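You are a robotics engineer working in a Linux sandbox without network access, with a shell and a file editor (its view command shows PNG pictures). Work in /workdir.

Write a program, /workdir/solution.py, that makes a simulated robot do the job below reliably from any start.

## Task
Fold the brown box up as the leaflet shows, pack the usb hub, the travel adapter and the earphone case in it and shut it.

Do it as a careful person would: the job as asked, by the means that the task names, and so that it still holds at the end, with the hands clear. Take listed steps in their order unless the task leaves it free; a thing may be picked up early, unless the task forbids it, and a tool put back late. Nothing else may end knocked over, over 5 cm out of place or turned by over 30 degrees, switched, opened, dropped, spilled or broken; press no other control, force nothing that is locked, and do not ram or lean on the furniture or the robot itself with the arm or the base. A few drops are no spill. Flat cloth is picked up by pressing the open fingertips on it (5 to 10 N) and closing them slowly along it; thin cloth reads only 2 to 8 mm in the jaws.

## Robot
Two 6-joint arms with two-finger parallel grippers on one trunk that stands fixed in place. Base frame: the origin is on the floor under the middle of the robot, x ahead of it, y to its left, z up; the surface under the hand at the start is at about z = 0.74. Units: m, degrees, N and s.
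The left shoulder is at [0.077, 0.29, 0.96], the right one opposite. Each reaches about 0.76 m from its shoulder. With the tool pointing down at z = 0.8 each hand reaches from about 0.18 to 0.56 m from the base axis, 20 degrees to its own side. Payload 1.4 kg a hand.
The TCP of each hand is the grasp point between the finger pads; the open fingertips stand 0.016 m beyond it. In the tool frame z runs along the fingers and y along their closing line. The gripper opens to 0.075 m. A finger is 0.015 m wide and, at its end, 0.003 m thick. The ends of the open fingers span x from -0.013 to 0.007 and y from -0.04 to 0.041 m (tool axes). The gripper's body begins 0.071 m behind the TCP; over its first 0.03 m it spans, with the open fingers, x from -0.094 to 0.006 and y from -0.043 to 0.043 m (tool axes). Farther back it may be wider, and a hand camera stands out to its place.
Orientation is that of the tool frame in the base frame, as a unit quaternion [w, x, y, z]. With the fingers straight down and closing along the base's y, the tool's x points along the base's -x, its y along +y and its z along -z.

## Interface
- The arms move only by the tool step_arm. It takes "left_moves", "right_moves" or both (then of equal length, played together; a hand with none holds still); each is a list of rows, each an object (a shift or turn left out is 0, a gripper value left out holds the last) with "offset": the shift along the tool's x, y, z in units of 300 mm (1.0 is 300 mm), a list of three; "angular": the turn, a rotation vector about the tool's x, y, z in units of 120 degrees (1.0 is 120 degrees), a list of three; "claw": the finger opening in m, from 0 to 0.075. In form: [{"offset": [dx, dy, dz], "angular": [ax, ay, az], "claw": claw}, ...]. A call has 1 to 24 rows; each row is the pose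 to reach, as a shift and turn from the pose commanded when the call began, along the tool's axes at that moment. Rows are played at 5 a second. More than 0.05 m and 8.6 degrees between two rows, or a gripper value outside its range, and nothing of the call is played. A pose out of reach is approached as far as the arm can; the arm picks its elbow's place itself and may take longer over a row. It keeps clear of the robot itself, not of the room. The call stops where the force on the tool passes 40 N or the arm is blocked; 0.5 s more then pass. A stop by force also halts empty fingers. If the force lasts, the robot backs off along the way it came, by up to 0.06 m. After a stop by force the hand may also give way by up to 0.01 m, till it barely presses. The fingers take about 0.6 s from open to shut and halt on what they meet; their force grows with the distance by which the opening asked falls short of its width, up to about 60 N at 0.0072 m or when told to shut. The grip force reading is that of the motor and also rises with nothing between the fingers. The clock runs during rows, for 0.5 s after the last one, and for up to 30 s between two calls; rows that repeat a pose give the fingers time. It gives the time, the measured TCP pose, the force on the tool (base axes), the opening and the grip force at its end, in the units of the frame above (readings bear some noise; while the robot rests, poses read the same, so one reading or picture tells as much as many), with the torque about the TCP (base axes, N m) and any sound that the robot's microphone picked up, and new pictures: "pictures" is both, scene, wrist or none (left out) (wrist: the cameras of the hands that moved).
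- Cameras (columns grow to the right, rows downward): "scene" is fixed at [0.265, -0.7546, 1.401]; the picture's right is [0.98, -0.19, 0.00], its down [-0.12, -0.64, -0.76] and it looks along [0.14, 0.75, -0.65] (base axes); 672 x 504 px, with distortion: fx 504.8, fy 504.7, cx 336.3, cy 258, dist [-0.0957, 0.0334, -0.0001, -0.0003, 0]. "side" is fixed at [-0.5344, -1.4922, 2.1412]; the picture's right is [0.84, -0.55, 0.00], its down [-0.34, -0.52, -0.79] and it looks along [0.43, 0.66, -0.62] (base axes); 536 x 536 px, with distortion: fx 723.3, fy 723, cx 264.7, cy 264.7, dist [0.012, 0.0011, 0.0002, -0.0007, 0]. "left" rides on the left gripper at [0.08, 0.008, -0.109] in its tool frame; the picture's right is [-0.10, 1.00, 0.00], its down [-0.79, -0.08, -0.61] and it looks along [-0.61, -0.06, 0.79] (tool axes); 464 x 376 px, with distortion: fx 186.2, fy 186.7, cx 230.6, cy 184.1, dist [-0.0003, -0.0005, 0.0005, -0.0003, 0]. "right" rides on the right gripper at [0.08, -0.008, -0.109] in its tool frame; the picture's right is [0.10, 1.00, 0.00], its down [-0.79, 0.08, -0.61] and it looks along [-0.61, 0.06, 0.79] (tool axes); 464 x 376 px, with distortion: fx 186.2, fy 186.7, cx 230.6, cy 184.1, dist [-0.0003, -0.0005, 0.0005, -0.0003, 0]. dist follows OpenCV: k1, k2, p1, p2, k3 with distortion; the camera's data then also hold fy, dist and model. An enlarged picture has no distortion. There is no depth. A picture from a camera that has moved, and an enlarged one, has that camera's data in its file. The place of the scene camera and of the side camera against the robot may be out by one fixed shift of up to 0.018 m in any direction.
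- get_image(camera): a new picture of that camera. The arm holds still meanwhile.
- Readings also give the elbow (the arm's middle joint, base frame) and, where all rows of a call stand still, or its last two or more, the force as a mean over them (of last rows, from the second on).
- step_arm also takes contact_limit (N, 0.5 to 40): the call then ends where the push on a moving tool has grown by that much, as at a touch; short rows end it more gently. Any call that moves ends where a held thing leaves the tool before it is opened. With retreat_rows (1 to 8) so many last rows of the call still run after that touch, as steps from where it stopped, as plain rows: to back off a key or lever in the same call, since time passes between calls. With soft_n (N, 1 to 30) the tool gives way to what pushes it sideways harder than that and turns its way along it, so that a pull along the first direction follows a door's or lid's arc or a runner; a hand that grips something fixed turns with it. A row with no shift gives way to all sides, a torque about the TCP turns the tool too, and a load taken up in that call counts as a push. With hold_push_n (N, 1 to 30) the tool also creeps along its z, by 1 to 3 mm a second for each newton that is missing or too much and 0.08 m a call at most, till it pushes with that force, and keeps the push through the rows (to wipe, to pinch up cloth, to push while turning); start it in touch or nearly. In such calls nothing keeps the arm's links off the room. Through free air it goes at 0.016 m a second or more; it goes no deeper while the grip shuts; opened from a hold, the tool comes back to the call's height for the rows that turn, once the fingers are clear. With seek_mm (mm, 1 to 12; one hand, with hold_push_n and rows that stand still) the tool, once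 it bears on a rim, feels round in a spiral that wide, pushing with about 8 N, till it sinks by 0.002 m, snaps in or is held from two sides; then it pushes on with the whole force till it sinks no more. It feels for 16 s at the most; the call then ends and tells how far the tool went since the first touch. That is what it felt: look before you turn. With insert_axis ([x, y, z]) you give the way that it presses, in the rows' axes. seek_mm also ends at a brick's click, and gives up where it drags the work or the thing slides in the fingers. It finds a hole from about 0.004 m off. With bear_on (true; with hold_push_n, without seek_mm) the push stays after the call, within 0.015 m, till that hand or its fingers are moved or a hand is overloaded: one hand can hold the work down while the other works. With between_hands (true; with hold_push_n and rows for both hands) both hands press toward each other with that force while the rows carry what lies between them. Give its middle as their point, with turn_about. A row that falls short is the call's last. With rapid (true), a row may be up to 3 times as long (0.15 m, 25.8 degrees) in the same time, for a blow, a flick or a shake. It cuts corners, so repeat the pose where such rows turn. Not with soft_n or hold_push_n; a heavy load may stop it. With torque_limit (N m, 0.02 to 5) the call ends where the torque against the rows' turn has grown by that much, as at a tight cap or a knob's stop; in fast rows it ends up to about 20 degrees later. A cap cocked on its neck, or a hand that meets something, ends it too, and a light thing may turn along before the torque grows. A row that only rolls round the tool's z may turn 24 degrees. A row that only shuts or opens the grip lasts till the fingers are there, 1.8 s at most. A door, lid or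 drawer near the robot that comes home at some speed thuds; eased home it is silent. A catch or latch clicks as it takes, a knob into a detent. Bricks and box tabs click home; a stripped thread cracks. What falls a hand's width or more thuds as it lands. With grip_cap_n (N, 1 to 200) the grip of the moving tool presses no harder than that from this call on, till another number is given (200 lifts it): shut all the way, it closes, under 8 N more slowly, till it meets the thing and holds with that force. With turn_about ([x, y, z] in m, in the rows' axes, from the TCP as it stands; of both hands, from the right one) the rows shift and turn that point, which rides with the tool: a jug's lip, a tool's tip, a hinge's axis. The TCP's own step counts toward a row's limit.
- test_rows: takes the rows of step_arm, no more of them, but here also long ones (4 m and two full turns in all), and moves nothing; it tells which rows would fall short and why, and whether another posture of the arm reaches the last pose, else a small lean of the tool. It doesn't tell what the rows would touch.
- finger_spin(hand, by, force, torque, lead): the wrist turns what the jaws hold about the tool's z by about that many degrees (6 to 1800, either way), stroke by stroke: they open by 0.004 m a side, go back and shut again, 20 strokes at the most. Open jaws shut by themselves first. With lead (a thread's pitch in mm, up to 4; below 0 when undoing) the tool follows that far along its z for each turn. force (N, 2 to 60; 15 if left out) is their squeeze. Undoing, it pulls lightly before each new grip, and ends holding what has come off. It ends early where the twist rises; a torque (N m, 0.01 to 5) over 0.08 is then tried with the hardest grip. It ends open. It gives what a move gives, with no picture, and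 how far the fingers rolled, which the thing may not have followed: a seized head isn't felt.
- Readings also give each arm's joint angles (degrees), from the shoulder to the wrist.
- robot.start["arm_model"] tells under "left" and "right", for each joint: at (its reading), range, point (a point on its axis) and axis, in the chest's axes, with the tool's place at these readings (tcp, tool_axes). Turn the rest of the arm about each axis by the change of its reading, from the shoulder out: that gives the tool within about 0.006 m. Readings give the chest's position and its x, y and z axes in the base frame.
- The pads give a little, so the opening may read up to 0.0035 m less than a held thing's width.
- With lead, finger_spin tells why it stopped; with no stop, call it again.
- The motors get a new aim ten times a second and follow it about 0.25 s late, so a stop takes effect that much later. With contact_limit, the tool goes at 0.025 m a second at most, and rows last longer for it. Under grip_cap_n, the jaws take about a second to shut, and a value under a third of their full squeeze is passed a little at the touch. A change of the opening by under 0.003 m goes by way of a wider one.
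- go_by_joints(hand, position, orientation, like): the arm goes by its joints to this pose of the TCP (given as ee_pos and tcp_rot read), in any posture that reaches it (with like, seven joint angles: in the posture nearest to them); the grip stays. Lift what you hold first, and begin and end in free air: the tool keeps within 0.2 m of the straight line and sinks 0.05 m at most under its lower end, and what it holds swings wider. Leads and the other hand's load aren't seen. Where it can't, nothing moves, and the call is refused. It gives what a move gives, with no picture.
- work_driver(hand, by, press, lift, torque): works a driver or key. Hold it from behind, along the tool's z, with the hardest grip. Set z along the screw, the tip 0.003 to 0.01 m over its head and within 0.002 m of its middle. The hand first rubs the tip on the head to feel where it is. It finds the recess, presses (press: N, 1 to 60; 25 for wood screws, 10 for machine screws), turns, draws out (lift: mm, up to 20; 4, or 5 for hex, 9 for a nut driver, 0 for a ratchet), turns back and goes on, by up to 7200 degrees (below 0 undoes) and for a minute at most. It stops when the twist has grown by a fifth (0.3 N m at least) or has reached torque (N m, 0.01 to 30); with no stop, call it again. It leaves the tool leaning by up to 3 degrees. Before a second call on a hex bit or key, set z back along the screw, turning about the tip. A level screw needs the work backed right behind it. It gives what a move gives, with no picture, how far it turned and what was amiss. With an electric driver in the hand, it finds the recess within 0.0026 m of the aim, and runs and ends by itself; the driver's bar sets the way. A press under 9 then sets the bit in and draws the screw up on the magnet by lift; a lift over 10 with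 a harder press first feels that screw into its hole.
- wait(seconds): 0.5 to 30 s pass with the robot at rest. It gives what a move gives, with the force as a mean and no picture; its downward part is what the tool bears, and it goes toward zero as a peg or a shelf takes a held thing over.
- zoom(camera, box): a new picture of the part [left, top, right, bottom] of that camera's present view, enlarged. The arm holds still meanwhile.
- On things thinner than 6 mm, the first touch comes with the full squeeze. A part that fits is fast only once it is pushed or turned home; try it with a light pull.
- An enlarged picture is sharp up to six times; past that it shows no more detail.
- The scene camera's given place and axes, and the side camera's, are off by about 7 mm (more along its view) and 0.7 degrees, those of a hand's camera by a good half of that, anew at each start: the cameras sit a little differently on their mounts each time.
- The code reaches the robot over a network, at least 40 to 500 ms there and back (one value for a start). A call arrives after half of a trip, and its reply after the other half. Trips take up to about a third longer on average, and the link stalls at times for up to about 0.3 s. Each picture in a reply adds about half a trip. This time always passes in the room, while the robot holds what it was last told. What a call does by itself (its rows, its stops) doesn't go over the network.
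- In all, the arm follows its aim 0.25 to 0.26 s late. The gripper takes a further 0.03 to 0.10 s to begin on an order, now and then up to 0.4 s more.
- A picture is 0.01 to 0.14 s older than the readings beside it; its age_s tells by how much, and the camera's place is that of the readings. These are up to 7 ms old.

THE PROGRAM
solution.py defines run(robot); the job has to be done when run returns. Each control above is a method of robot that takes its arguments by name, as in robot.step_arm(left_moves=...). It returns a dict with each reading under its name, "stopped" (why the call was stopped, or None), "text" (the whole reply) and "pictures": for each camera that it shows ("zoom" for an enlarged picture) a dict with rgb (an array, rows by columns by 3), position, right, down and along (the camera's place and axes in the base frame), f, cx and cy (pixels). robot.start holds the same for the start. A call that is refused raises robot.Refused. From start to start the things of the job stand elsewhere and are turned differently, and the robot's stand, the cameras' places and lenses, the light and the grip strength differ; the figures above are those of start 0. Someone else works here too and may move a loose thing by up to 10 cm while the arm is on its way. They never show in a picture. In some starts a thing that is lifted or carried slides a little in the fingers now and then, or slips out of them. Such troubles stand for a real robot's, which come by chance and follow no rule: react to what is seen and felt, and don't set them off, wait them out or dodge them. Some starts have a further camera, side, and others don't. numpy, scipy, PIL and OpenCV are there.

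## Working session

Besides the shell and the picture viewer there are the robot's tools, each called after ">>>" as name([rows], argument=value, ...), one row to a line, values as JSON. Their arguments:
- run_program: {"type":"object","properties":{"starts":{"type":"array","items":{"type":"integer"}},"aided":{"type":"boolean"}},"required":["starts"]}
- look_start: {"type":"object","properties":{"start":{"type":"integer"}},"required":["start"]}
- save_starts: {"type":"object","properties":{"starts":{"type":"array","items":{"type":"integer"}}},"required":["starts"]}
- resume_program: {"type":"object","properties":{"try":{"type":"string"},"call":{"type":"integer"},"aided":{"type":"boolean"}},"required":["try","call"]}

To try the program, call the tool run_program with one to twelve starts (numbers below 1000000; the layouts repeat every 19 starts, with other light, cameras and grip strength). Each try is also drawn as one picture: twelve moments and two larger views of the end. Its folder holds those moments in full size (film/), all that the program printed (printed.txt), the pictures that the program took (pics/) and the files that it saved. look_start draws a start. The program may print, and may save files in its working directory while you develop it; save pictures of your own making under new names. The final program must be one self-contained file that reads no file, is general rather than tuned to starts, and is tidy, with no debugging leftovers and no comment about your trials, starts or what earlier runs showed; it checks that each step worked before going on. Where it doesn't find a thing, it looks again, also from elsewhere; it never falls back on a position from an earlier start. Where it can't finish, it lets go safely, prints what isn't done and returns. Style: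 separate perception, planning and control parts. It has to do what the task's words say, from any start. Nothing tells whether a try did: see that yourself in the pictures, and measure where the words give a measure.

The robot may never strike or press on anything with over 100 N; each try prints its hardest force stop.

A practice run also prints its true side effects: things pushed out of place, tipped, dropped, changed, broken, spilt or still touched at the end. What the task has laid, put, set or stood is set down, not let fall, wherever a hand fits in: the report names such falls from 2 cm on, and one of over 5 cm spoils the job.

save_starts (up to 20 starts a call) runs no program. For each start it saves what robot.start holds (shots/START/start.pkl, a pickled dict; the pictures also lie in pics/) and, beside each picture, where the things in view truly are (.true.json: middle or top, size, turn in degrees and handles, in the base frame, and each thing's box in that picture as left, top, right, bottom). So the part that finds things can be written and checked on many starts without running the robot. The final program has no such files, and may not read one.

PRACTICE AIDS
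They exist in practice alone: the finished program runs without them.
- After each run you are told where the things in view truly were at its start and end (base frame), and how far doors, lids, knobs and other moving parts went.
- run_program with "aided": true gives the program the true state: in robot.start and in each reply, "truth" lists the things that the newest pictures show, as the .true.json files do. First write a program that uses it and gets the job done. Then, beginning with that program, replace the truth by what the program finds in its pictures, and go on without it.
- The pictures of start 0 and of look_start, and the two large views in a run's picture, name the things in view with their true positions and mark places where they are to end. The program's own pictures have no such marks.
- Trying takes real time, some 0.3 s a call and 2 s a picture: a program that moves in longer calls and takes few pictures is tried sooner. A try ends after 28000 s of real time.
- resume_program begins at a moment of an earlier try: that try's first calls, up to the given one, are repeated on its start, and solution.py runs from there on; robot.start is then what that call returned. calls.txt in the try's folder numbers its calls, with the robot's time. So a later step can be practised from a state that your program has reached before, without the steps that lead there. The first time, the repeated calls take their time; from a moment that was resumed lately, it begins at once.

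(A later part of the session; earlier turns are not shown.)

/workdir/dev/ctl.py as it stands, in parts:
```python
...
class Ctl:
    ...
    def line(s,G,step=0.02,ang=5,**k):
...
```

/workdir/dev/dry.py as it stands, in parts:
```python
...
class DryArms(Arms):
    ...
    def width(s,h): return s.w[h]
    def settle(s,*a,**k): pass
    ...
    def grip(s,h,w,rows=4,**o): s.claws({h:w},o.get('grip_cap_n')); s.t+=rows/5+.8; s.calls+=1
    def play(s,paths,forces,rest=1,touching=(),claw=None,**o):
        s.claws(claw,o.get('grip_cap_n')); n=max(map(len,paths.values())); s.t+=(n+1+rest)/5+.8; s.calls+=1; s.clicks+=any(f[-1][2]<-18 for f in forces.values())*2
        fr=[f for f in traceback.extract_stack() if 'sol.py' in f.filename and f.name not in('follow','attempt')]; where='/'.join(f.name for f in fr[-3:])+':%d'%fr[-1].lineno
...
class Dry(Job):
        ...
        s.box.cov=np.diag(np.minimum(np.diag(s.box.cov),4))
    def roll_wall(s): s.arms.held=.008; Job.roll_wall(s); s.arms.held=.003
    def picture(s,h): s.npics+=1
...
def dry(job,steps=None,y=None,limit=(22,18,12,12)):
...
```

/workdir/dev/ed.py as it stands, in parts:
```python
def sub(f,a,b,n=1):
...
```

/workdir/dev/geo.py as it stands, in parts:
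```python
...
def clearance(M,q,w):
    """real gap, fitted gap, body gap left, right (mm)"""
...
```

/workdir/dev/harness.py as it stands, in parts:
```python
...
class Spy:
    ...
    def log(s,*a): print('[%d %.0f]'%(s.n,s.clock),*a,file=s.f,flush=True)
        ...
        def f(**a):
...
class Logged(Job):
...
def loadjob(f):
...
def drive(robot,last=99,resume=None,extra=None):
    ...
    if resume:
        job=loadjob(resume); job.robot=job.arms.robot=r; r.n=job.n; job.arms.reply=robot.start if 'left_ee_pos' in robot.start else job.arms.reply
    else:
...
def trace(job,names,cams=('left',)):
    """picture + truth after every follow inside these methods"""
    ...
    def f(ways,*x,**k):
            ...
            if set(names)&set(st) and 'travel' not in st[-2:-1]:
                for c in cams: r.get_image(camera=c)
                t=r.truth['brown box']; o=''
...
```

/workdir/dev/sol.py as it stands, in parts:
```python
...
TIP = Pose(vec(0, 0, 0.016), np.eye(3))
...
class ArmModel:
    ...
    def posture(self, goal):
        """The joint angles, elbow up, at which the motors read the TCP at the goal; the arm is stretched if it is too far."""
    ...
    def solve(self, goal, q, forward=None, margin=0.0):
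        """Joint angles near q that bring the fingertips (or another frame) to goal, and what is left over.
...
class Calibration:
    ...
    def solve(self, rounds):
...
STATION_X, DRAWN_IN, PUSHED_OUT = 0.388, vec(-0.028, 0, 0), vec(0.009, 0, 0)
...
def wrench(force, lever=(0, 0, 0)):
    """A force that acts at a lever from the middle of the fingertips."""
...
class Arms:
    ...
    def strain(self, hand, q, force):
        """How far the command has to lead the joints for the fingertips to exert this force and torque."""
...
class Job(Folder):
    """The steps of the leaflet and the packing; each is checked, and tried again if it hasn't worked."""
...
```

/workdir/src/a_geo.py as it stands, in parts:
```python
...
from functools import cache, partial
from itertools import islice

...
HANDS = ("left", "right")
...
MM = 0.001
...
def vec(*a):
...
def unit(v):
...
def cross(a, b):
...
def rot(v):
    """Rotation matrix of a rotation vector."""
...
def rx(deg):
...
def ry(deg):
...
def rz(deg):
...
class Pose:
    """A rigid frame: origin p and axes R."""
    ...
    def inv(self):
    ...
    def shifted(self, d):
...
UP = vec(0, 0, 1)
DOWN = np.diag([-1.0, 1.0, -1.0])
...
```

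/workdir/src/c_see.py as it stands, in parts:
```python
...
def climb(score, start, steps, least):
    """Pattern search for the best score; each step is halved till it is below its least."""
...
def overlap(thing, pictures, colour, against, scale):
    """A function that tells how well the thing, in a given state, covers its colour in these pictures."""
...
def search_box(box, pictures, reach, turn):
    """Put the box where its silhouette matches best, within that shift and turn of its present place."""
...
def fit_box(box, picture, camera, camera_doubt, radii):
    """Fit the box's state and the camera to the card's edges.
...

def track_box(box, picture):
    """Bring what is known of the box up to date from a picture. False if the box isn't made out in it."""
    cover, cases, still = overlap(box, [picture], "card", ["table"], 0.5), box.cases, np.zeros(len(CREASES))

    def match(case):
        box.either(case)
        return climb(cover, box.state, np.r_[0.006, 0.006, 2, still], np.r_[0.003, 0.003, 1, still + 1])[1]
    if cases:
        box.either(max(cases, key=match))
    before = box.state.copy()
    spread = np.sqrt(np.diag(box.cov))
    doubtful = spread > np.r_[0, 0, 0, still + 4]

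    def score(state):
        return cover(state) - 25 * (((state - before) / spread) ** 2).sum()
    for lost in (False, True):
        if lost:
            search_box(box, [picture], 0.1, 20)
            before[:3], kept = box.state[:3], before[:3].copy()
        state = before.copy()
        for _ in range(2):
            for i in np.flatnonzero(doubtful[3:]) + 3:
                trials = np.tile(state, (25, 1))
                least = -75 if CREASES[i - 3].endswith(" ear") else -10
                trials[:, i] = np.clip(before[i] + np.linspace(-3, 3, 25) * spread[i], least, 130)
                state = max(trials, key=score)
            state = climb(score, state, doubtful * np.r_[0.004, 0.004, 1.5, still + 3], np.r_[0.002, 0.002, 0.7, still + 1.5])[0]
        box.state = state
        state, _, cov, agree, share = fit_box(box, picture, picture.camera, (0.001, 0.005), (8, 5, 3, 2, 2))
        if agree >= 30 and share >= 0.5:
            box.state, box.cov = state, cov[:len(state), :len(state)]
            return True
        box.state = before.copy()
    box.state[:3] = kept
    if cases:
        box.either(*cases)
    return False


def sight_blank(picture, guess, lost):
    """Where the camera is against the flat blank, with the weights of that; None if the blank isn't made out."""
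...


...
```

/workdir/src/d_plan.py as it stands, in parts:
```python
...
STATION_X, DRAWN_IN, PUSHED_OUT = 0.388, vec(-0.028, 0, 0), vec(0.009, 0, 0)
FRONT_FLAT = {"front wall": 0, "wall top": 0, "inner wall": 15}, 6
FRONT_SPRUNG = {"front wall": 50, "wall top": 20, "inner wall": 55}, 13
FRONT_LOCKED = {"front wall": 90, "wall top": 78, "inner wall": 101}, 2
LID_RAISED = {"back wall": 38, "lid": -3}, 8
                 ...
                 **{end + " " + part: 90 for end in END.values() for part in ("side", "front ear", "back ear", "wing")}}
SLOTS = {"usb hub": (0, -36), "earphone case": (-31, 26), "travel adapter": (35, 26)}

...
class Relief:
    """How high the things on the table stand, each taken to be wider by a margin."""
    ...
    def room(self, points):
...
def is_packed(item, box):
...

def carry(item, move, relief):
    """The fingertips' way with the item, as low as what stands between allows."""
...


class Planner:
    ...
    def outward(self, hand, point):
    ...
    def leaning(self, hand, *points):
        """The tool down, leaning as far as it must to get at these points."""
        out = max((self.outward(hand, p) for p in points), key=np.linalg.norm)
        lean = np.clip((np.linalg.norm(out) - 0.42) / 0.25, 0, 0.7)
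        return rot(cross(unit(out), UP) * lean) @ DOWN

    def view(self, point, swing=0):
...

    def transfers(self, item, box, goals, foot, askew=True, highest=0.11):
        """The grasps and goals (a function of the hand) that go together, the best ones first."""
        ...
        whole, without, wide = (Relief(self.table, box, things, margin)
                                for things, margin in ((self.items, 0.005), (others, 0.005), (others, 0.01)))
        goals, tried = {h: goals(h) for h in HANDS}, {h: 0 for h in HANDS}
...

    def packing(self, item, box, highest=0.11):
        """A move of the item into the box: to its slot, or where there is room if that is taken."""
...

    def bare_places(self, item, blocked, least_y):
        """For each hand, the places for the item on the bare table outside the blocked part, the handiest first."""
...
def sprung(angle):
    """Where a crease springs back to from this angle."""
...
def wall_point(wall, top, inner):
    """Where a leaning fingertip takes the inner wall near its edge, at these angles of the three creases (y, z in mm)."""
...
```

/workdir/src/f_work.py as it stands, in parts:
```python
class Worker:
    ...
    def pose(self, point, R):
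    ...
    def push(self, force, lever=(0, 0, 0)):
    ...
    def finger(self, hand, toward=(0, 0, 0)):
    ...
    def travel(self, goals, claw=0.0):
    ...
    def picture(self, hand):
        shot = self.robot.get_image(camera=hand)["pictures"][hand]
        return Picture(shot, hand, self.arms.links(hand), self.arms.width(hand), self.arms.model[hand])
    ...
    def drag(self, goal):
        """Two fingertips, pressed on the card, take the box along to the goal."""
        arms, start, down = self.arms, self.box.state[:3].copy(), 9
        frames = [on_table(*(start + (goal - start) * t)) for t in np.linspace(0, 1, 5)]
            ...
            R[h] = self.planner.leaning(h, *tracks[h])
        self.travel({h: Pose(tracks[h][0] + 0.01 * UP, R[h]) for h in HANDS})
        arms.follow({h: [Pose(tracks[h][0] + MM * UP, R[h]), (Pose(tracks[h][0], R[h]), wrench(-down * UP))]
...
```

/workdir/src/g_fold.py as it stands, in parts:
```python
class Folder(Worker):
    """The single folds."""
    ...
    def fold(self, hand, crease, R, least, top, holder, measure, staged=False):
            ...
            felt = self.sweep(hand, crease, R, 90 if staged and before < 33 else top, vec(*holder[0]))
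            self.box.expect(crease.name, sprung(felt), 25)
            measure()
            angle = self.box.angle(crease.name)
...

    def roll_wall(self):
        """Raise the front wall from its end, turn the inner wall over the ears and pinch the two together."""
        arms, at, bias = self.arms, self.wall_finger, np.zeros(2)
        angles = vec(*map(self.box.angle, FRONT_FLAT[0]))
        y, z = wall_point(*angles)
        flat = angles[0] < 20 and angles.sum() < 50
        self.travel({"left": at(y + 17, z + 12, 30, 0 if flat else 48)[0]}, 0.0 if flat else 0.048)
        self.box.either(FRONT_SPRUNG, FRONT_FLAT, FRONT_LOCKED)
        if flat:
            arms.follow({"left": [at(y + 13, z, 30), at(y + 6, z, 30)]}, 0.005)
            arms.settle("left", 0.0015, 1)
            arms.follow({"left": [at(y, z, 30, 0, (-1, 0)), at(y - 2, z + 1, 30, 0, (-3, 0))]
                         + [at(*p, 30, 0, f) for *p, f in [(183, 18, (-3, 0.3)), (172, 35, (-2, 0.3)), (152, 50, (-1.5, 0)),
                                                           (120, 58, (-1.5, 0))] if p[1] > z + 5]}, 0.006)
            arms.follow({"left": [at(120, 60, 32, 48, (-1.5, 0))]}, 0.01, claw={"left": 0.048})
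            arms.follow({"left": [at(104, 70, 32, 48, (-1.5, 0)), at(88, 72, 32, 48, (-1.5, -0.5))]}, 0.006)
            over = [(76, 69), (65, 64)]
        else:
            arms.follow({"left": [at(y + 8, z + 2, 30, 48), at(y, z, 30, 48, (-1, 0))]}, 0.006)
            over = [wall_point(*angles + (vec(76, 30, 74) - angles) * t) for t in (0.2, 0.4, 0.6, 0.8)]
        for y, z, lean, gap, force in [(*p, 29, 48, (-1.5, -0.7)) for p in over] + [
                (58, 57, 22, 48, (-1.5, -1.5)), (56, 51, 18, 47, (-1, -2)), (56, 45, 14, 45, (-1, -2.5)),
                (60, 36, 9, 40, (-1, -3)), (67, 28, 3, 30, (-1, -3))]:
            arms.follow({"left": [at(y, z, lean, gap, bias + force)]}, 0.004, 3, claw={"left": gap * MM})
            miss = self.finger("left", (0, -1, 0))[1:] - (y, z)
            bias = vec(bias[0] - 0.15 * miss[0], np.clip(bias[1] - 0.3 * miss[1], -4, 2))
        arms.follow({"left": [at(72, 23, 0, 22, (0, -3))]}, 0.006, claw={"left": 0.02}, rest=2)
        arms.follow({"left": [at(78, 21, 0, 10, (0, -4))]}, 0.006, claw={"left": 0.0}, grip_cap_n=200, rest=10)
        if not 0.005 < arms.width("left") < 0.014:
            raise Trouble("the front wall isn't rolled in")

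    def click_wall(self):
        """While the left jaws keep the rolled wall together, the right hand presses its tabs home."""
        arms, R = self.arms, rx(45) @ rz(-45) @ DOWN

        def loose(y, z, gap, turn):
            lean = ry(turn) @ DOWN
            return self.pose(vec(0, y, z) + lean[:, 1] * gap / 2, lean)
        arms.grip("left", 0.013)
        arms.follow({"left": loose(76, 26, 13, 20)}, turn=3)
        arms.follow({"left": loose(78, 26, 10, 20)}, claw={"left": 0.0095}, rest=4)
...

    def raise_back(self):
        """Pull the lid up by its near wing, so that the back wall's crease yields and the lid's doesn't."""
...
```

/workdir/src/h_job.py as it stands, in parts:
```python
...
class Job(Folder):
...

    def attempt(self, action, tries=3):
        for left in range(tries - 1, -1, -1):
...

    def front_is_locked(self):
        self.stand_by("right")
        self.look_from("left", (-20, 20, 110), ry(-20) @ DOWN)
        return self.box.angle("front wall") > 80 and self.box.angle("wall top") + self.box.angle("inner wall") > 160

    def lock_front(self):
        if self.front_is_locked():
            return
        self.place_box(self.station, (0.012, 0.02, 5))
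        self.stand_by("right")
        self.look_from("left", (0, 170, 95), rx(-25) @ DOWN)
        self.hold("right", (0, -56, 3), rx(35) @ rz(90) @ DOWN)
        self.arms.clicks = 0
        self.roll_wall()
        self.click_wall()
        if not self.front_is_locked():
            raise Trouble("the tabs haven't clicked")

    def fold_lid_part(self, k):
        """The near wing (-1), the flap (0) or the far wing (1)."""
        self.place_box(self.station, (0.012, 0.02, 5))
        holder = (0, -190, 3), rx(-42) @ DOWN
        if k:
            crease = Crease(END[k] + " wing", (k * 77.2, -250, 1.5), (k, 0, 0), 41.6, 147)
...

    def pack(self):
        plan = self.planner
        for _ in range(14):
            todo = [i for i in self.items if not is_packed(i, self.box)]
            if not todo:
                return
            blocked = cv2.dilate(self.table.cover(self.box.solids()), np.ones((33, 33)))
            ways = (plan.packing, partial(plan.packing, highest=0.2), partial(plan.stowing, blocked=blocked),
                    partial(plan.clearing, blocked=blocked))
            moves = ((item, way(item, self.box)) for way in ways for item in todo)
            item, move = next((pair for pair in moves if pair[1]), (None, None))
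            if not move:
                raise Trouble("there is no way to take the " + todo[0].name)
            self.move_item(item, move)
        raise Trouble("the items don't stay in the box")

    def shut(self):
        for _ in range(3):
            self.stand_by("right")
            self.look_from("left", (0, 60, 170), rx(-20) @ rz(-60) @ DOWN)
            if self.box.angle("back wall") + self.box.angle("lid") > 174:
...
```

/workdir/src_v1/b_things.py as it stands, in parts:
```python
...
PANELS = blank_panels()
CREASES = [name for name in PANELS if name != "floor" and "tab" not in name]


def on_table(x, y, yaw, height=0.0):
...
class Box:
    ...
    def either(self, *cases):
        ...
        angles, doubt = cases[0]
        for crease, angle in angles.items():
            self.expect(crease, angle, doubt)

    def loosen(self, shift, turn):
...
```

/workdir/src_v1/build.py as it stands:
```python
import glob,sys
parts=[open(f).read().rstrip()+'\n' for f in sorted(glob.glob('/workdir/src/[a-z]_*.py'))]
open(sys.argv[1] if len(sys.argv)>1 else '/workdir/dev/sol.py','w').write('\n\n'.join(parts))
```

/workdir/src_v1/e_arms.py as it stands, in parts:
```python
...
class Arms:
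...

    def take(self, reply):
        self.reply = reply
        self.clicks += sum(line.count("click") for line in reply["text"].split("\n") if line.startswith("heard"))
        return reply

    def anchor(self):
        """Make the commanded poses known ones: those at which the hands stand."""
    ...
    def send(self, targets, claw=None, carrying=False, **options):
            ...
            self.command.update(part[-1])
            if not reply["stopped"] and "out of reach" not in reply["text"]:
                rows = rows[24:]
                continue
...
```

```bash
cd /workdir; cp -r src src_v2; cat dev/ed.py; cat > /tmp/e1.py <<'EOF'
import sys; sys.path.insert(0,'/workdir/dev')
from ed import sub
import os; os.chdir('/workdir/src')
# things
sub('b_things.py','''        for crease, angle in angles.items():
            self.expect(crease, angle, doubt)
''','''        for (crease, angle), spread in zip(angles.items(), np.broadcast_to(doubt, len(angles))):
            self.expect(crease, angle, spread)
''')
# tracker
s=open('c_see.py').read()
a=s.index('def track_box'); b=s.index('def sight_blank')
s=s[:a]+'''def track_box(box, picture):
    """Bring what is known of the box up to date from a picture. False if the box isn't made out in it."""
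    cover, cases, still = overlap(box, [picture], "card", ["table"], 0.5), box.cases, np.zeros(len(CREASES))
    kept = box.state.copy()

    def match(case):
        box.either(case)
        best = climb(cover, box.state, np.r_[0.006, 0.006, 2, still], np.r_[0.003, 0.003, 1, still + 1])[1]
        return best + 100 * (case is cases[0])

    def score(state):
        return cover(state) - 25 * (((state - before) / spread) ** 2).sum()
    for lost in (False, True):
        if lost:
            search_box(box, [picture], 0.1, 20)
        if cases:
            box.either(max(cases, key=match))
        state, before, spread = box.state.copy(), box.state.copy(), np.sqrt(np.diag(box.cov))
        doubtful = spread > np.r_[0, 0, 0, still + 4]
        for _ in range(2):
            for i in np.flatnonzero(doubtful[3:]) + 3:
                trials, limits = np.tile(state, (25, 1)), RANGES.get(CREASES[i - 3].split()[-1], (-10, 130))
                trials[:, i] = np.clip(before[i] + np.linspace(-3, 3, 25) * spread[i], *limits)
                state = max(trials, key=score)
            state = climb(score, state, doubtful * np.r_[0.004, 0.004, 1.5, still + 3], np.r_[0.002, 0.002, 0.7, still + 1.5])[0]
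        box.state = state
        state, _, cov, agree, share = fit_box(box, picture, picture.camera, (0.001, 0.005), (8, 5, 3, 2, 2))
        if agree >= 30 and share >= 0.5:
            box.state, box.cov = state, cov[:len(state), :len(state)]
            return True
        box.state = kept.copy()
        if cases:
            box.either(*cases)
    return False


'''+s[b:]
open('c_see.py','w').write(s)
sub('b_things.py','''CREASES = [name for name in PANELS if name != "floor" and "tab" not in name]
''','''CREASES = [name for name in PANELS if name != "floor" and "tab" not in name]
RANGES = {"ear": (-75, 130), "side": (-10, 98)}
''')
# plan
sub('d_plan.py','''FRONT_FLAT = {"front wall": 0, "wall top": 0, "inner wall": 15}, 6
FRONT_SPRUNG = {"front wall": 50, "wall top": 20, "inner wall": 55}, 13
''','''FRONT_FLAT = {"front wall": 0, "wall top": 0, "inner wall": 15}, (5, 2, 6)
FRONT_SLIPPED = {"front wall": 28, "wall top": 6, "inner wall": 55}, (13, 4, 15)
FRONT_SPRUNG = {"front wall": 52, "wall top": 31, "inner wall": 73}, (5, 4, 8)
''')
sub('d_plan.py','''        """The tool down, leaning as far as it must to get at these points."""
        out = max((self.outward(hand, p) for p in points), key=np.linalg.norm)
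        lean = np.clip((np.linalg.norm(out) - 0.42) / 0.25, 0, 0.7)
        return rot(cross(unit(out), UP) * lean) @ DOWN
''','''        """The tool down, leaning as far as it must to get at these points and to keep its camera off the robot."""
        out = max((self.outward(hand, p) for p in points), key=np.linalg.norm)
        lean, back = np.clip((np.linalg.norm(out) - 0.42) / 0.25, 0, 0.7), 0.335 - min(p[0] for p in points)
        return ry(np.clip(400 * back, 0, 20)) @ rot(cross(unit(out), UP) * lean) @ DOWN

    def tracks(self, box, goal):
        """The ways of two fingertips, well apart on flat card and within easy reach, that take the box to the goal."""
        frames = [on_table(*(box.state[:3] + (goal - box.state[:3]) * t)) for t in np.linspace(0, 1, 5)]
        xs = (0, 60, -60) if max(box.angle(end + " side") for end in END.values()) < 20 else (0,)
        ys = (10, 60, 110) if box.angle("front wall") < 20 else (10,)

        def track(spot):
            return [frame(vec(*spot, 2) * MM) for frame in frames]

        def cost(hand, spot):
            far = max(np.linalg.norm(self.outward(hand, p)) for p in track(spot))
            near = 0.335 - min(p[0] for p in track(spot))
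            return 0.1 * far + max(far - 0.42, 0) + 3 * max(near, 0) + 0.3 * MM * abs(spot[0])
        pairs = [(left, right) for left in product(xs, ys) for right in product(xs, (-180, -220, -270, -115)[:2 + len(xs)])
                 if left[1] - right[1] > 185]
        return dict(zip(HANDS, map(track, min(pairs, key=lambda pair: sum(map(cost, HANDS, pair))))))
''')
sub('a_geo.py','import islice','import islice, product')
s=open('d_plan.py').read()
a=s.index('    def packing('); b=s.index('    def bare_places')
s=s[:a]+'''    def packing(self, item, box, anyhow=False):
        """A move of the item into the box: to its slot or, failing that, anyhow to where there is room."""
        spots = sorted(product(range(-49, 50, 3), range(-51, 52, 3)), key=lambda s: np.linalg.norm(vec(*s) - SLOTS[item.name]))
        tiers = [(spots[:25], 0.005, 0.0665), (spots[::5], 0.005, 0.0665), (spots[::2], 0.0025, 0.072)]
        for near, gap, bound in tiers[:3 if anyhow else 1]:
            relief = Relief(self.table, box, [i for i in self.items if i is not item], gap)
            goals = [np.r_[box.frame(vec(x, y, 0) * MM)[:2], box.state[2] + turn] for x, y in near
                     for turn in (0, 180, 90, 270)[:4 if item.size[0] < 55 or len(near) > 25 else 2]]
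            goals = [g for g in goals if np.abs(box.frame.inv()(on_table(*g)(item.sole))).max() < bound
                     and relief.room(on_table(*g, 0.005)(item.sole)) > 0]
            moves = self.transfers(item, box, lambda hand: goals, 0.003, False, 0.2 if anyhow else 0.11, gap)
            if move := next(moves, None):
                return move
        return None

'''+s[b:]
open('d_plan.py','w').write(s)
sub('d_plan.py','askew=True, highest=0.11):','askew=True, highest=0.11, gap=0.005):')
sub('d_plan.py','((self.items, 0.005), (others, 0.005), (others, 0.01))','((self.items, gap), (others, gap), (others, 0.01))')
sub('d_plan.py','''SLOTS = {"usb hub": (0, -36), "earphone case": (-31, 26), "travel adapter": (35, 26)}''','''SLOTS = {"usb hub": (0, -36), "earphone case": (-31, 26), "travel adapter": (40, 26)}''')
# arms
sub('e_arms.py','''    def take(self, reply):
        self.reply = reply
        self.clicks += sum(line.count("click") for line in reply["text"].split("\\n") if line.startswith("heard"))
        return reply
''','''    def listen(self, reply):
        self.clicks += sum(line.count("click") for line in reply["text"].split("\\n") if line.startswith("heard"))
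        return reply

    def take(self, reply):
        self.reply = self.listen(reply)
        return reply
''')
sub('e_arms.py','''            if not reply["stopped"] and "out of reach" not in reply["text"]:
''','''            short = re.findall(r"short by ([\\d.]+) m and ([\\d.]+) deg", reply["text"])
            if not reply["stopped"] and all(float(shift) < 0.002 and float(turn) < 6 for shift, turn in short):
''')
sub('f_work.py','''self.robot.get_image(camera=hand)["pictures"][hand]''','''self.arms.listen(self.robot.get_image(camera=hand))["pictures"][hand]''')
s=open('f_work.py').read()
a=s.index('        arms, start, down = self.arms, self.box.state[:3].copy(), 9'); b=s.index('        self.travel({h: Pose(tracks[h][0] + 0.01')
s=s[:a]+'''        arms, tracks, down = self.arms, self.planner.tracks(self.box, goal), 9
        R = {h: self.planner.leaning(h, *tracks[h]) for h in HANDS}
'''+s[b:]
open('f_work.py','w').write(s)
# folds
sub('g_fold.py','''            self.box.expect(crease.name, sprung(felt), 25)
''','''            self.box.either(({crease.name: max(sprung(felt) - 2, before)}, 6), ({crease.name: before}, 10),
                            ({crease.name: (sprung(felt) + before) / 2}, 10))
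''')
s=open('g_fold.py').read()
a=s.index('    def roll_wall'); b=s.index('    def raise_back(')
s=s[:a]+'''    def roll_wall(self):
        """Raise the front wall from its end and turn the inner wall over the ears, into the opening jaws."""
        arms, at, bias = self.arms, self.wall_finger, np.zeros(2)
        angles = vec(*map(self.box.angle, FRONT_FLAT[0]))
        y, z = wall_point(*angles)
        flat = angles[0] < 20 and angles.sum() < 50
        self.travel({"left": at(y + 17, z + 12, 30, 0 if flat else 48)[0]}, 0.0 if flat else 0.048)
        self.box.either(FRONT_SPRUNG, FRONT_SLIPPED, FRONT_FLAT, FRONT_LOCKED)
        if flat:
            arms.follow({"left": [at(y + 13, z, 30), at(y + 6, z, 30)]}, 0.005)
            arms.settle("left", 0.0015, 1)
            arms.follow({"left": [at(y, z, 30, 0, (-1, 0)), at(y - 2, z + 1, 30, 0, (-3, 0))]
                         + [at(*p, 30, 0, (f, 0)) for *p, f in [(184, 16, -2.5), (180, 27, -2), (171, 43, -1.6),
                                                                (159, 57, -1.3), (146, 68, -1.2)] if p[1] > z + 5]}, 0.006)
            over = [(134, 75, 12), (122, 79, 24), (110, 81, 36), (97, 80, 48), (80, 76, 48), (66, 68, 48)]
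        else:
            arms.follow({"left": [at(y + 8, z + 2, 30, 48), at(y, z, 30, 48, (-1, 0))]}, 0.006)
            over = [(*wall_point(*angles + (vec(76, 30, 74) - angles) * t), 48) for t in (0.2, 0.4, 0.6, 0.8)]
        for y, z, lean, gap, force in [(y, z, 29, gap, (-1.3, -0.5)) for y, z, gap in over] + [
                (58, 57, 22, 48, (-1.5, -1.5)), (56, 51, 18, 47, (-1, -2)), (56, 45, 14, 45, (-1, -2.5)),
                (60, 36, 9, 40, (-1, -3)), (67, 28, 3, 30, (-1, -3))]:
            arms.follow({"left": [at(y, z, lean, gap, bias + force)]}, 0.004, 3, claw={"left": gap * MM})
            miss = self.finger("left", (0, -1, 0))[1:] - (y, z)
            bias = vec(np.clip(bias[0] - 0.15 * miss[0], -5, 5), np.clip(bias[1] - 0.3 * miss[1], -4, 2))

    def pinch_wall(self):
        """Squeeze the front wall and the inner wall together."""
        arms, at = self.arms, self.wall_finger
        arms.follow({"left": [at(72, 23, 0, 22, (0, -3))]}, 0.006, claw={"left": 0.02}, rest=2)
        arms.follow({"left": [at(78, 21, 0, 10, (0, -4))]}, 0.006, claw={"left": 0.0}, grip_cap_n=200, rest=10)
        if not 0.005 < arms.width("left") < 0.014:
            raise Trouble("the front wall isn't rolled in")

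    def click_wall(self):
        """The right hand bears on the rolled wall while the left jaws, lightly shut, slide down it to take the tabs home."""
        arms = self.arms
        _, y, _ = self.finger("left")

        def jaws(z, down=0, lean=15):
            return self.pose((10, y, z), ry(lean) @ DOWN), self.push(-down * UP)
        for n, (lean, beyond, squeeze) in enumerate(PRESSES):
            R = rx(lean) @ rz(-45) @ DOWN
            arms.grip("left", 0.013, rows=3)
            arms.follow({"left": jaws(36)}, 0.006, 3, rest=2)
            arms.grip("left", 0.0, rows=5, grip_cap_n=30)
            if not n:
                self.travel({"right": self.pose((-62, 0, 85), R)})
            arms.follow({"right": self.pose((-62, y + beyond, 72), R)})
            on_top = self.pose((-62, y + beyond, 58), R)
            with suppress(Trouble):
                arms.follow({"right": [on_top, (on_top, self.push(-0.95 * arms.firmest("right") * UP))]}, 0.004, rest=2)
                arms.grip("left", 0.0, rows=2, grip_cap_n=squeeze)
                arms.follow({"left": [jaws(34, min(2.6 * squeeze, 27))]}, 0.004, rest=4)
            if arms.clicks >= 2:
                break
            arms.follow({"left": jaws(30)})
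        self.box.either(*[FRONT_LOCKED] if arms.clicks >= 2 else [FRONT_SPRUNG, FRONT_LOCKED])
        arms.follow({"left": jaws(30), "right": on_top}, 0.012, rest=0)
        arms.follow({"right": [on_top.shifted(0.016 * UP), self.pose((-62, 0, 90), R)]}, 0.012)
        arms.grip("left", 0.03, grip_cap_n=200)
        arms.follow({"left": [jaws(44), jaws(64, 0, 8), jaws(90, 0, 0)]}, 0.015, slack=0.03, rest=2)

'''+s[b:]
s=s.replace('class Folder(Worker):','PRESSES = [(45, 6, 9), (52, 18, 9), (52, 8, 12), (45, 20, 6)]\n\n\nclass Folder(Worker):')
open('g_fold.py','w').write(s)
s=open('h_job.py').read()
a=s.index('    def front_is_locked'); b=s.index('    def fold_lid_part')
s=s[:a]+'''    def front_is_locked(self):
        self.stand_by("right")
        self.look_from("left", (-20, 20, 110), ry(-20) @ DOWN)
        return self.box.angle("front wall") > 80 and self.arms.clicks >= 2

    def lock_front(self):
        if self.front_is_locked():
            return
        self.place_box(self.station, (0.012, 0.02, 5))
        self.stand_by("right")
        self.look_from("left", (0, 170, 95), rx(-25) @ DOWN)
        self.hold("right", (0, -56, 3), rx(35) @ rz(90) @ DOWN)
        self.arms.clicks = 0
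        if self.box.angle("front wall") < 80:
            self.roll_wall()
        else:
            self.travel({"left": self.wall_finger(66, 48, 0, 32)[0]}, 0.032)
        self.pinch_wall()
        self.click_wall()
        if not self.front_is_locked():
            raise Trouble("the tabs haven't clicked")

'''+s[b:]
a=s.index('    def pack(self)'); b=s.index('    def shut(')
s=s[:a]+'''    def pack(self):
        plan, box = self.planner, self.box
        plan.ready = box
        for _ in range(10):
            todo = [i for i in self.items if not is_packed(i, box)]
            if not todo:
                return
            astray = [i for i in self.items if i not in todo and off_slot(i, box) > 0.008]
            blocked = cv2.dilate(self.table.cover(box.solids()), np.ones((33, 33)))
            ways = ((plan.packing, todo), (partial(plan.packing, anyhow=True), todo),
                    (partial(plan.stowing, blocked=blocked), todo), (plan.packing, astray),
                    (partial(plan.clearing, blocked=blocked), todo))
            moves = ((item, way(item, box)) for way, items in ways for item in items)
            item, move = next((pair for pair in moves if pair[1]), (None, None))
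            if not move:
                raise Trouble("there is no way to take the " + todo[0].name)
            self.move_item(item, move)
        raise Trouble("the items don't stay in the box")

'''+s[b:]
s=s.replace('def attempt(self, action, tries=3)','def attempt(self, action, tries=4)')
open('h_job.py','w').write(s)
sub('d_plan.py','''def carry(item''','''def off_slot(item, box):
    return np.linalg.norm(box.frame.inv()(item.frame.p)[:2] - vec(*SLOTS[item.name]) * MM)


def carry(item''')
EOF
python /tmp/e1.py && python src/build.py && cd dev && timeout -s INT 300 python -u dry.py 0.02 0.1
```

```text
def sub(f,a,b,n=1):
    f='/workdir/src/'+f if '/' not in f else f
    s=open(f).read(); assert s.count(a)>=1,(f,a); open(f,'w').write(s.replace(a,b,n))
  TROUBLE lock the front wall the front wall isn't rolled in ['dry:49', 'lock_front:1886', 'pinch_wall:1691']
 y 0.020 t 1125 calls 392 pics 75 cpu 5 u:l h-33 l25 t0 r0->0.50,0.30 z20 | t:l h-82 l39 t0 r0->0.38,0.30 z25 | e:r h85 l10 t0 r0->box z22 | e:l h0 l10 t0 r0->0.28,0.31 z22 | u:l h-0 l0 t0 r0->box z73 | t:l h-0 l0 t0 r0->box z73 | e:l h-80 l0 t0 r0->box z73
  TROUBLE lock the front wall the front wall isn't rolled in ['dry:49', 'lock_front:1886', 'pinch_wall:1691']
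   close raise the back wall raise_back_wall/raise_back:1742 [ 27  14 136  85]
 y 0.100 t 1118 calls 394 pics 75 cpu 5 u:l h-33 l25 t0 r0->0.61,0.30 z20 | t:l h-82 l39 t0 r0->0.58,0.22 z22 | e:r h85 l10 t0 r0->box z22 | e:l h0 l25 t0 r0->0.59,0.13 z23 | u:l h-0 l25 t0 r0->box z76 | t:l h-0 l18 t0 r0->box z75 | e:l h0 l25 t0 r0->box z70
```

```bash
cd /workdir/dev; python - <<'EOF'
from ed import sub
sub('/workdir/dev/dry.py',"def roll_wall(s): s.arms.held=.008; Job.roll_wall(s); s.arms.held=.003","def lock_front(s): s.arms.held=.008; Job.lock_front(s); s.arms.held=.003")
sub('/workdir/dev/dry.py',"s.clicks+=any(f[-1][2]<-18 for f in forces.values())*2","s.clicks+=('left' in forces and forces['left'][-1][2]<-25)*2")
EOF
timeout -s INT 300 python -u dry.py 0.02 0.06 0.1; cat > tr.py <<'EOF'
from harness import *
import geo
job=loadjob('/workdir/runs/096_start9/at_25.pkl'); P=job.planner
for st in [(0.303,0.005,-33),(0.299,0,23),(0.30,0,0),(0.30,0.0,36),(0.43,0.1,35),(0.43,-0.02,-35),(0.36,0.05,0),(0.42,0.1,0)]:
    job.box.state[:3]=st; T=P.tracks(job.box,job.station+DRAWN_IN); R={h:P.leaning(h,*T[h]) for h in HANDS}; c=[];ok=True
    for i in range(5):
        q={}
        for h in HANDS:
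            m=job.arms.model[h]; p=Pose(T[h][i],R[h]); q[h],e=m.solve(p,m.posture(p*TIP.inv()),margin=.05); ok&=e<.002
            q[h]=q[h]+job.arms.strain(h,q[h],wrench(-9*UP))
        c.append(geo.clearance(job.arms.model,q,{h:0 for h in HANDS}))
    print(st,[(job.box.frame.inv()(T[h][0])[:2]*1000).round() for h in HANDS],[round(np.degrees(np.arcsin(-R[h][0,2]))) for h in HANDS],ok,np.min(c,0).astype(int))
job=loadjob('/workdir/runs/096_start12/end.pkl'); i=job.items[2]; t=time.time()
print(job.planner.packing(i,job.box),time.time()-t); m=job.planner.packing(i,job.box,True); print(m and job.box.frame.inv()(on_table(*m.goal).p)*1000,m and m.goal,time.time()-t)
m=job.planner.packing(job.items[1],job.box); print(m and m.goal,off_slot(job.items[1],job.box))
EOF
timeout -s INT 300 python -u tr.py
```

```text
   close lock the front wall lock_front/click_wall/travel:1323 [  9  26 171 110]
   close lock the front wall lock_front/click_wall:1707 [ 17  39 171 108]
   close lock the front wall lock_front/click_wall:1710 [ 19  32 171 107]
 y 0.020 t 1195 calls 422 pics 76 cpu 5 u:l h-33 l25 t0 r0->0.50,0.30 z20 | t:l h-82 l39 t0 r0->0.38,0.30 z25 | e:r h85 l10 t0 r0->box z22 | e:l h0 l10 t0 r0->0.28,0.31 z22 | u:l h-0 l0 t0 r0->box z73 | t:l h-0 l0 t0 r0->box z73 | e:l h-80 l0 t0 r0->box z73
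   close lock the front wall lock_front/click_wall/travel:1323 [ 10  27 171 109]
   close lock the front wall lock_front/click_wall:1707 [ 17  39 171 107]
   close lock the front wall lock_front/click_wall:1710 [ 19  33 171 106]
   close lock the front wall lock_front/click_wall:1715 [ 21  40 169 106]
 y 0.060 t 1192 calls 423 pics 76 cpu 6 u:l h-33 l25 t0 r0->0.49,0.33 z20 | t:l h-82 l39 t0 r0->0.37,0.33 z41 | e:r h85 l10 t0 r0->box z22 | e:l h0 l18 t0 r0->0.59,0.24 z23 | u:l h-0 l0 t0 r0->box z73 | e:l h0 l18 t0 r0->box z75 | t:l h-70 l0 t0 r0->box z73
   close lock the front wall lock_front/click_wall/travel:1323 [ 11  28 170 108]
   close lock the front wall lock_front/click_wall:1707 [ 16  40 170 106]
   close lock the front wall lock_front/click_wall:1710 [ 18  34 170 106]
   close lock the front wall lock_front/click_wall:1715 [ 21  40 168 106]
   close raise the back wall raise_back_wall/raise_back:1742 [ 27  14 136  85]
 y 0.100 t 1190 calls 425 pics 76 cpu 5 u:l h-33 l25 t0 r0->0.61,0.30 z20 | t:l h-82 l39 t0 r0->0.58,0.22 z22 | e:r h85 l10 t0 r0->box z22 | e:l h0 l25 t0 r0->0.59,0.13 z23 | u:l h-0 l25 t0 r0->box z76 | t:l h-0 l18 t0 r0->box z75 | e:l h0 l25 t0 r0->box z70
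(0.303, 0.005, -33) [array([  0., 110.]), array([  60., -115.])] [0, 16] True [96 94 67 45]
(0.299, 0, 23) [array([60., 60.]), array([   0., -220.])] [2, 0] True [151 161  42  67]
(0.3, 0, 0) [array([ 60., 110.]), array([  60., -270.])] [0, 0] True [263 264  67  68]
(0.3, 0.0, 36) [array([60., 10.]), array([   0., -180.])] [-2, 0] True [64 72 42 66]
(0.43, 0.1, 35) [array([  0., 110.]), array([  -0., -115.])] [0, -21] True [116 117  67  21]
(0.43, -0.02, -35) [array([  0., 110.]), array([   0., -115.])] [-14, 0] True [103  99  28  65]
(0.36, 0.05, 0) [array([  0., 110.]), array([   0., -270.])] [0, 0] True [266 263  67  67]
(0.42, 0.1, 0) [array([  0., 110.]), array([   0., -270.])] [0, 0] True [266 263  67  67]
None 0.018206357955932617
[-37.  27.   0.] [  0.3   0.1 178.1] 0.22832846641540527
None 0.013591697949835136
```

```bash
cd /workdir/dev; python - <<'EOF'
from ed import sub
sub('g_fold.py','self.pose((-62, 0, 85), R)','self.pose((-62, -20, 85), R)')
sub('g_fold.py','self.pose((-62, 0, 90), R)','self.pose((-62, -20, 90), R)')
sub('g_fold.py','down=0, lean=15','down=0, lean=17')
sub('h_job.py','''            ways = ((plan.packing, todo), (partial(plan.packing, anyhow=True), todo),
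                    (partial(plan.stowing, blocked=blocked), todo), (plan.packing, astray),
                    (partial(plan.clearing, blocked=blocked), todo))
''','''            anyhow = partial(plan.packing, anyhow=True)
            ways = ((plan.packing, todo), (anyhow, todo), (partial(plan.stowing, blocked=blocked), todo), (anyhow, astray),
                    (partial(plan.clearing, blocked=blocked), todo))
''')
sub('d_plan.py','''        xs = (0, 60, -60) if max(box.angle(end + " side") for end in END.values()) < 20 else (0,)
        ys = (10, 60, 110) if box.angle("front wall") < 20 else (10,)
''','''        xs = (0, 60, -60) if max(box.angle(end + " side") for end in END.values()) < 20 else (0,)
        lefts = product(xs, (10, 60, 110) if box.angle("front wall") < 20 else (10,))
        rights = product(xs, (-180, -220, -270) + ((-115,) if len(xs) > 1 else ()))
''')
sub('d_plan.py','''        pairs = [(left, right) for left in product(xs, ys) for right in product(xs, (-180, -220, -270, -115)[:2 + len(xs)])
                 if left[1] - right[1] > 185]
''','''        pairs = [(left, right) for left, right in product(lefts, rights) if left[1] - right[1] > 185]
''')
EOF
python ../src/build.py; timeout -s INT 300 python -u dry.py 0.05 | cut -c1-150
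cat > exp.py <<'EOF'
from harness import *
import glob
def run(robot):
    k=0
    for i in range(19):
        try: s=pickle.load(open('/workdir/shots/%d/start.pkl'%i,'rb'))
        except OSError: continue
        if np.allclose(s['left_ee_pos'],robot.start['left_ee_pos'],atol=3e-4): k=i
    order=[0,1,3,4,5,6,7,9,10,12,13,14]
    v=order.index(k)%4 if k in order else 0
    P=[(45,6),(52,18),(52,8),(45,20)]; P=P[v:]+P[:v]
    sol.PRESSES[:]=[(*p,s) for p,s in zip(P,(9,9,12,6))]
    def extra(job):
        job.watch=['front wall','wall top','inner wall']; job.robot.log('VARIANT',k,sol.PRESSES)
        trace(job,['roll_wall','pinch_wall','click_wall'])
    drive(robot,extra=extra)
EOF
ls /workdir/shots | tr '\n' ' '
```

```text
   close lock the front wall lock_front/click_wall/travel:1323 [ 18  36 177 110]
   close lock the front wall lock_front/click_wall:1707 [ 18  39 177 107]
   close lock the front wall lock_front/click_wall:1710 [ 20  32 177 106]
 y 0.050 t 1191 calls 421 pics 76 cpu 5 u:l h-33 l25 t0 r0->0.49,0.33 z20 | t:l h-82 l39 t0 r0->0.38,0.32 z25 | e:r h85 l10 t0 r0->box z22 | e:l h0 l1
0 1 10 11 12 13 14 15 16 17 18 2 3 4 5 6 7 8 9 
```

```bash
cd /workdir/dev; sed -i 's/for c in cams: r.get_image(camera=c)/for c in cams: a.listen(r.get_image(camera=c))/' harness.py; python -c "import exp"
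```

```text
(no output)
```

>>> run_program(starts=[0,1,3,4,5,6,7,9,10,12,13,14], aided=true)

```text
start 0: the program crashed; ended at 33 s after 25 calls; force stops 0; side effects: none; picture: runs/097_start0/film.png
truly, at the start (base frame, m): brown box middle [0.357, -0.037, 0.741], turned 174.0 degrees; usb hub middle [0.577, 0.141, 0.749], turned -31.0 degrees; brown box inside top [0.357, -0.039, 0.743], turned 174.0 degrees; travel adapter middle [0.551, -0.027, 0.754], turned 99.0 degrees; earphone case middle [0.551, -0.166, 0.752], turned 84.0 degrees; brown box right front ear middle [0.262, 0.085, 0.741], turned to -0.0 degrees (shut 90.0, open 0.0); brown box back wall middle [0.346, -0.149, 0.741], turned to -0.0 degrees (shut 90.0, open 0.0); brown box inner wall middle [0.374, 0.131, 0.741], turned to -0.0 degrees (shut 90.0, open 0.0); brown box wall top middle [0.371, 0.103, 0.741], turned to -0.0 degrees (shut 90.0, open 0.0); brown box right back ear middle [0.239, -0.138, 0.741], turned to 0.0 degrees (shut 90.0, open 0.0); brown box front wall middle [0.368, 0.074, 0.741], turned to -0.0 degrees (shut 90.0, open 0.0); brown box lid middle [0.335, -0.256, 0.741], turned to 0.0 degrees (shut 90.0, open 0.0); brown box right lid wing middle [0.238, -0.249, 0.741], turned to 0.0 degrees (shut 90.0, open 0.0); brown box right side middle [0.25, -0.027, 0.741], turned to -0.0 degrees (shut 90.0, open 0.0); brown box left back ear middle [0.452, -0.159, 0.741], turned to 0.0 degrees (shut 90.0, open 0.0); brown box left lid wing middle [0.431, -0.269, 0.741], turned to 0.0 degrees (shut 90.0, open 0.0)
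truly, at the end (base frame, m): brown box middle [0.357, -0.037, 0.741], turned 174.0 degrees; usb hub middle [0.577, 0.141, 0.749], turned -31.0 degrees; brown box inside top [0.357, -0.039, 0.743], turned 174.0 degrees; travel adapter middle [0.551, -0.027, 0.754], turned 99.0 degrees; earphone case middle [0.551, -0.166, 0.752], turned 84.0 degrees; brown box back wall middle [0.346, -0.149, 0.741], turned to -0.0 degrees (shut 90.0, open 0.0); brown box left back ear middle [0.452, -0.159, 0.741], turned to 0.0 degrees (shut 90.0, open 0.0); brown box lid middle [0.335, -0.256, 0.741], turned to 0.0 degrees (shut 90.0, open 0.0); brown box inner wall middle [0.374, 0.131, 0.741], turned to -0.0 degrees (shut 90.0, open 0.0); brown box left lid wing middle [0.431, -0.269, 0.741], turned to 0.0 degrees (shut 90.0, open 0.0); brown box wall top middle [0.371, 0.103, 0.741], turned to -0.0 degrees (shut 90.0, open 0.0); brown box right front ear middle [0.262, 0.085, 0.741], turned to -0.0 degrees (shut 90.0, open 0.0); brown box front wall middle [0.368, 0.074, 0.741], turned to -0.0 degrees (shut 90.0, open 0.0); brown box right back ear middle [0.239, -0.138, 0.741], turned to 0.0 degrees (shut 90.0, open 0.0); brown box left side middle [0.464, -0.048, 0.741], turned to -0.0 degrees (shut 90.0, open 0.0); brown box right lid wing middle [0.238, -0.249, 0.741], turned to 0.0 degrees (shut 90.0, open 0.0)
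truly, parts that move: brown box right front ear turns from 90 (shut) to 0 (open) degrees: -0 at the start, -0 to -0 on the way, -0 at the end; brown box back wall turns from 90 (shut) to 0 (open) degrees: -0 at the start, -0 to -0 on the way, -0 at the end; brown box inner wall turns from 90 (shut) to 0 (open) degrees: -0 at the start, -0 to -0 on the way, -0 at the end; brown box wall top turns from 90 (shut) to 0 (open) degrees: -0 at the start, -0 to -0 on the way, -0 at the end; brown box right back ear turns from 90 (shut) to 0 (open) degrees: 0 at the start, 0 to 0 on the way, 0 at the end; brown box front wall turns from 90 (shut) to 0 (open) degrees: -0 at the start, -0 to -0 on the way, -0 at the end; brown box lid turns from 90 (shut) to 0 (open) degrees: 0 at the start, 0 to 0 on the way, 0 at the end; brown box right lid wing turns from 90 (shut) to 0 (open) degrees: 0 at the start, 0 to 0 on the way, 0 at the end
FAILED find the things AttributeError("Can't get local object 'trace.<locals>.f'")
Traceback (most recent call last):
  File "/workdir/dev/exp.py", line 16, in run
    drive(robot,extra=extra)
    ~~~~~^^^^^^^^^^^^^^^^^^^
  File "/workdir/dev/harness.py", line 80, in drive
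    save(job,'end.pkl'); return job
    ~~~~^^^^^^^^^^^^^^^
  File "/workdir/dev/harness.py", line 59, in save
    r=job.robot; job.robot=job.arms.robot=None; job.n=r.n
                                                      ^^^
AttributeError: 'NoneType' object has no attribute 'n'

start 1: the program crashed; ended at 37 s after 25 calls; force stops 0; side effects: none; picture: runs/097_start1/film.png
truly, at the start (base frame, m): brown box middle [0.357, -0.096, 0.741], turned -175.0 degrees; usb hub middle [0.551, 0.055, 0.749], turned 100.0 degrees; brown box inside top [0.357, -0.098, 0.743], turned -175.0 degrees; travel adapter middle [0.583, 0.181, 0.754], turned -69.0 degrees; earphone case middle [0.557, -0.272, 0.752], turned 179.0 degrees; brown box back wall middle [0.366, -0.208, 0.741], turned to -0.0 degrees (shut 90.0, open 0.0); brown box left back ear middle [0.473, -0.199, 0.741], turned to 0.0 degrees (shut 90.0, open 0.0); brown box right back ear middle [0.259, -0.216, 0.741], turned to 0.0 degrees (shut 90.0, open 0.0); brown box lid middle [0.375, -0.314, 0.741], turned to 0.0 degrees (shut 90.0, open 0.0); brown box left side middle [0.464, -0.087, 0.741], turned to -0.0 degrees (shut 90.0, open 0.0); brown box right side middle [0.25, -0.105, 0.741], turned to -0.0 degrees (shut 90.0, open 0.0); brown box left lid wing middle [0.471, -0.31, 0.741], turned to 0.0 degrees (shut 90.0, open 0.0); brown box right lid wing middle [0.278, -0.326, 0.741], turned to 0.0 degrees (shut 90.0, open 0.0); door lever middle [0.089, 0.514, 1.021], turned to -0.0 degrees (shut 0.0, open 40.0); brown box front wall middle [0.348, 0.016, 0.741], turned to -0.0 degrees (shut 90.0, open 0.0); brown box lid flap middle [0.383, -0.417, 0.741], turned to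 0.0 degrees (shut 90.0, open 0.0)
truly, at the end (base frame, m): brown box middle [0.357, -0.096, 0.741], turned -175.0 degrees; usb hub middle [0.551, 0.055, 0.749], turned 100.0 degrees; brown box inside top [0.357, -0.098, 0.743], turned -175.0 degrees; travel adapter middle [0.583, 0.181, 0.754], turned -69.0 degrees; earphone case middle [0.557, -0.272, 0.752], turned 179.0 degrees; brown box back wall middle [0.366, -0.208, 0.741], turned to -0.0 degrees (shut 90.0, open 0.0); brown box left back ear middle [0.473, -0.199, 0.741], turned to 0.0 degrees (shut 90.0, open 0.0); brown box left side middle [0.464, -0.087, 0.741], turned to -0.0 degrees (shut 90.0, open 0.0); brown box inner wall middle [0.343, 0.073, 0.741], turned to 0.0 degrees (shut 90.0, open 0.0); brown box right back ear middle [0.259, -0.216, 0.741], turned to 0.0 degrees (shut 90.0, open 0.0); brown box lid middle [0.375, -0.314, 0.741], turned to 0.0 degrees (shut 90.0, open 0.0); brown box right side middle [0.25, -0.105, 0.741], turned to -0.0 degrees (shut 90.0, open 0.0); brown box wall top middle [0.345, 0.045, 0.741], turned to -0.0 degrees (shut 90.0, open 0.0); brown box left lid wing middle [0.471, -0.31, 0.741], turned to 0.0 degrees (shut 90.0, open 0.0); brown box right lid wing middle [0.278, -0.326, 0.741], turned to 0.0 degrees (shut 90.0, open 0.0); brown box front wall middle [0.348, 0.016, 0.741], turned to -0.0 degrees (shut 90.0, open 0.0)
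truly, parts that move: brown box back wall turns from 90 (shut) to 0 (open) degrees: -0 at the start, -0 to -0 on the way, -0 at the end; brown box left back ear turns from 90 (shut) to 0 (open) degrees: 0 at the start, 0 to 0 on the way, 0 at the end; brown box right back ear turns from 90 (shut) to 0 (open) degrees: 0 at the start, 0 to 0 on the way, 0 at the end; brown box lid turns from 90 (shut) to 0 (open) degrees: 0 at the start, 0 to 0 on the way, 0 at the end; brown box left side turns from 90 (shut) to 0 (open) degrees: -0 at the start, -0 to -0 on the way, -0 at the end; brown box right side turns from 90 (shut) to 0 (open) degrees: -0 at the start, -0 to -0 on the way, -0 at the end; brown box left lid wing turns from 90 (shut) to 0 (open) degrees: 0 at the start, 0 to 0 on the way, 0 at the end; brown box right lid wing turns from 90 (shut) to 0 (open) degrees: 0 at the start, 0 to 0 on the way, 0 at the end
FAILED find the things AttributeError("Can't get local object 'trace.<locals>.f'")
Traceback (most recent call last):
  File "/workdir/dev/exp.py", line 16, in run
    drive(robot,extra=extra)
    ~~~~~^^^^^^^^^^^^^^^^^^^
  File "/workdir/dev/harness.py", line 80, in drive
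    save(job,'end.pkl'); return job
    ~~~~^^^^^^^^^^^^^^^
  File "/workdir/dev/harness.py", line 59, in save
    r=job.robot; job.robot=job.arms.robot=None; job.n=r.n
                                                      ^^^
AttributeError: 'NoneType' object has no attribute 'n'

start 3: the program crashed; ended at 32 s after 25 calls; force stops 0; side effects: none; picture: runs/097_start3/film.png
truly, at the start (base frame, m): brown box middle [0.379, 0.28, 0.742], turned -178.0 degrees; usb hub middle [0.511, 0.24, 0.752], turned -107.0 degrees; brown box inside top [0.379, 0.279, 0.743], turned -178.0 degrees; travel adapter middle [0.526, 0.134, 0.756], turned -147.0 degrees; earphone case middle [0.533, 0.007, 0.752], turned -94.0 degrees; brown box right lid wing middle [0.292, 0.054, 0.741], turned to 0.0 degrees (shut 90.0, open 0.0); brown box lid flap middle [0.392, -0.041, 0.742], turned to -0.0 degrees (shut 90.0, open 0.0); brown box lid middle [0.388, 0.061, 0.742], turned to -0.0 degrees (shut 90.0, open 0.0); brown box right back ear middle [0.277, 0.164, 0.741], turned to 0.0 degrees (shut 90.0, open 0.0); brown box right side middle [0.272, 0.276, 0.742], turned to 0.0 degrees (shut 90.0, open 0.0); brown box right front ear middle [0.268, 0.388, 0.742], turned to -0.0 degrees (shut 90.0, open 0.0); brown box back wall middle [0.384, 0.168, 0.742], turned to 0.0 degrees (shut 90.0, open 0.0); brown box front wall middle [0.375, 0.392, 0.742], turned to -0.0 degrees (shut 90.0, open 0.0); brown box left lid wing middle [0.485, 0.062, 0.742], turned to 0.0 degrees (shut 90.0, open 0.0); brown box wall top middle [0.374, 0.421, 0.742], turned to -0.0 degrees (shut 90.0, open 0.0); brown box inner wall middle [0.373, 0.45, 0.742], turned to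 -0.0 degrees (shut 90.0, open 0.0)
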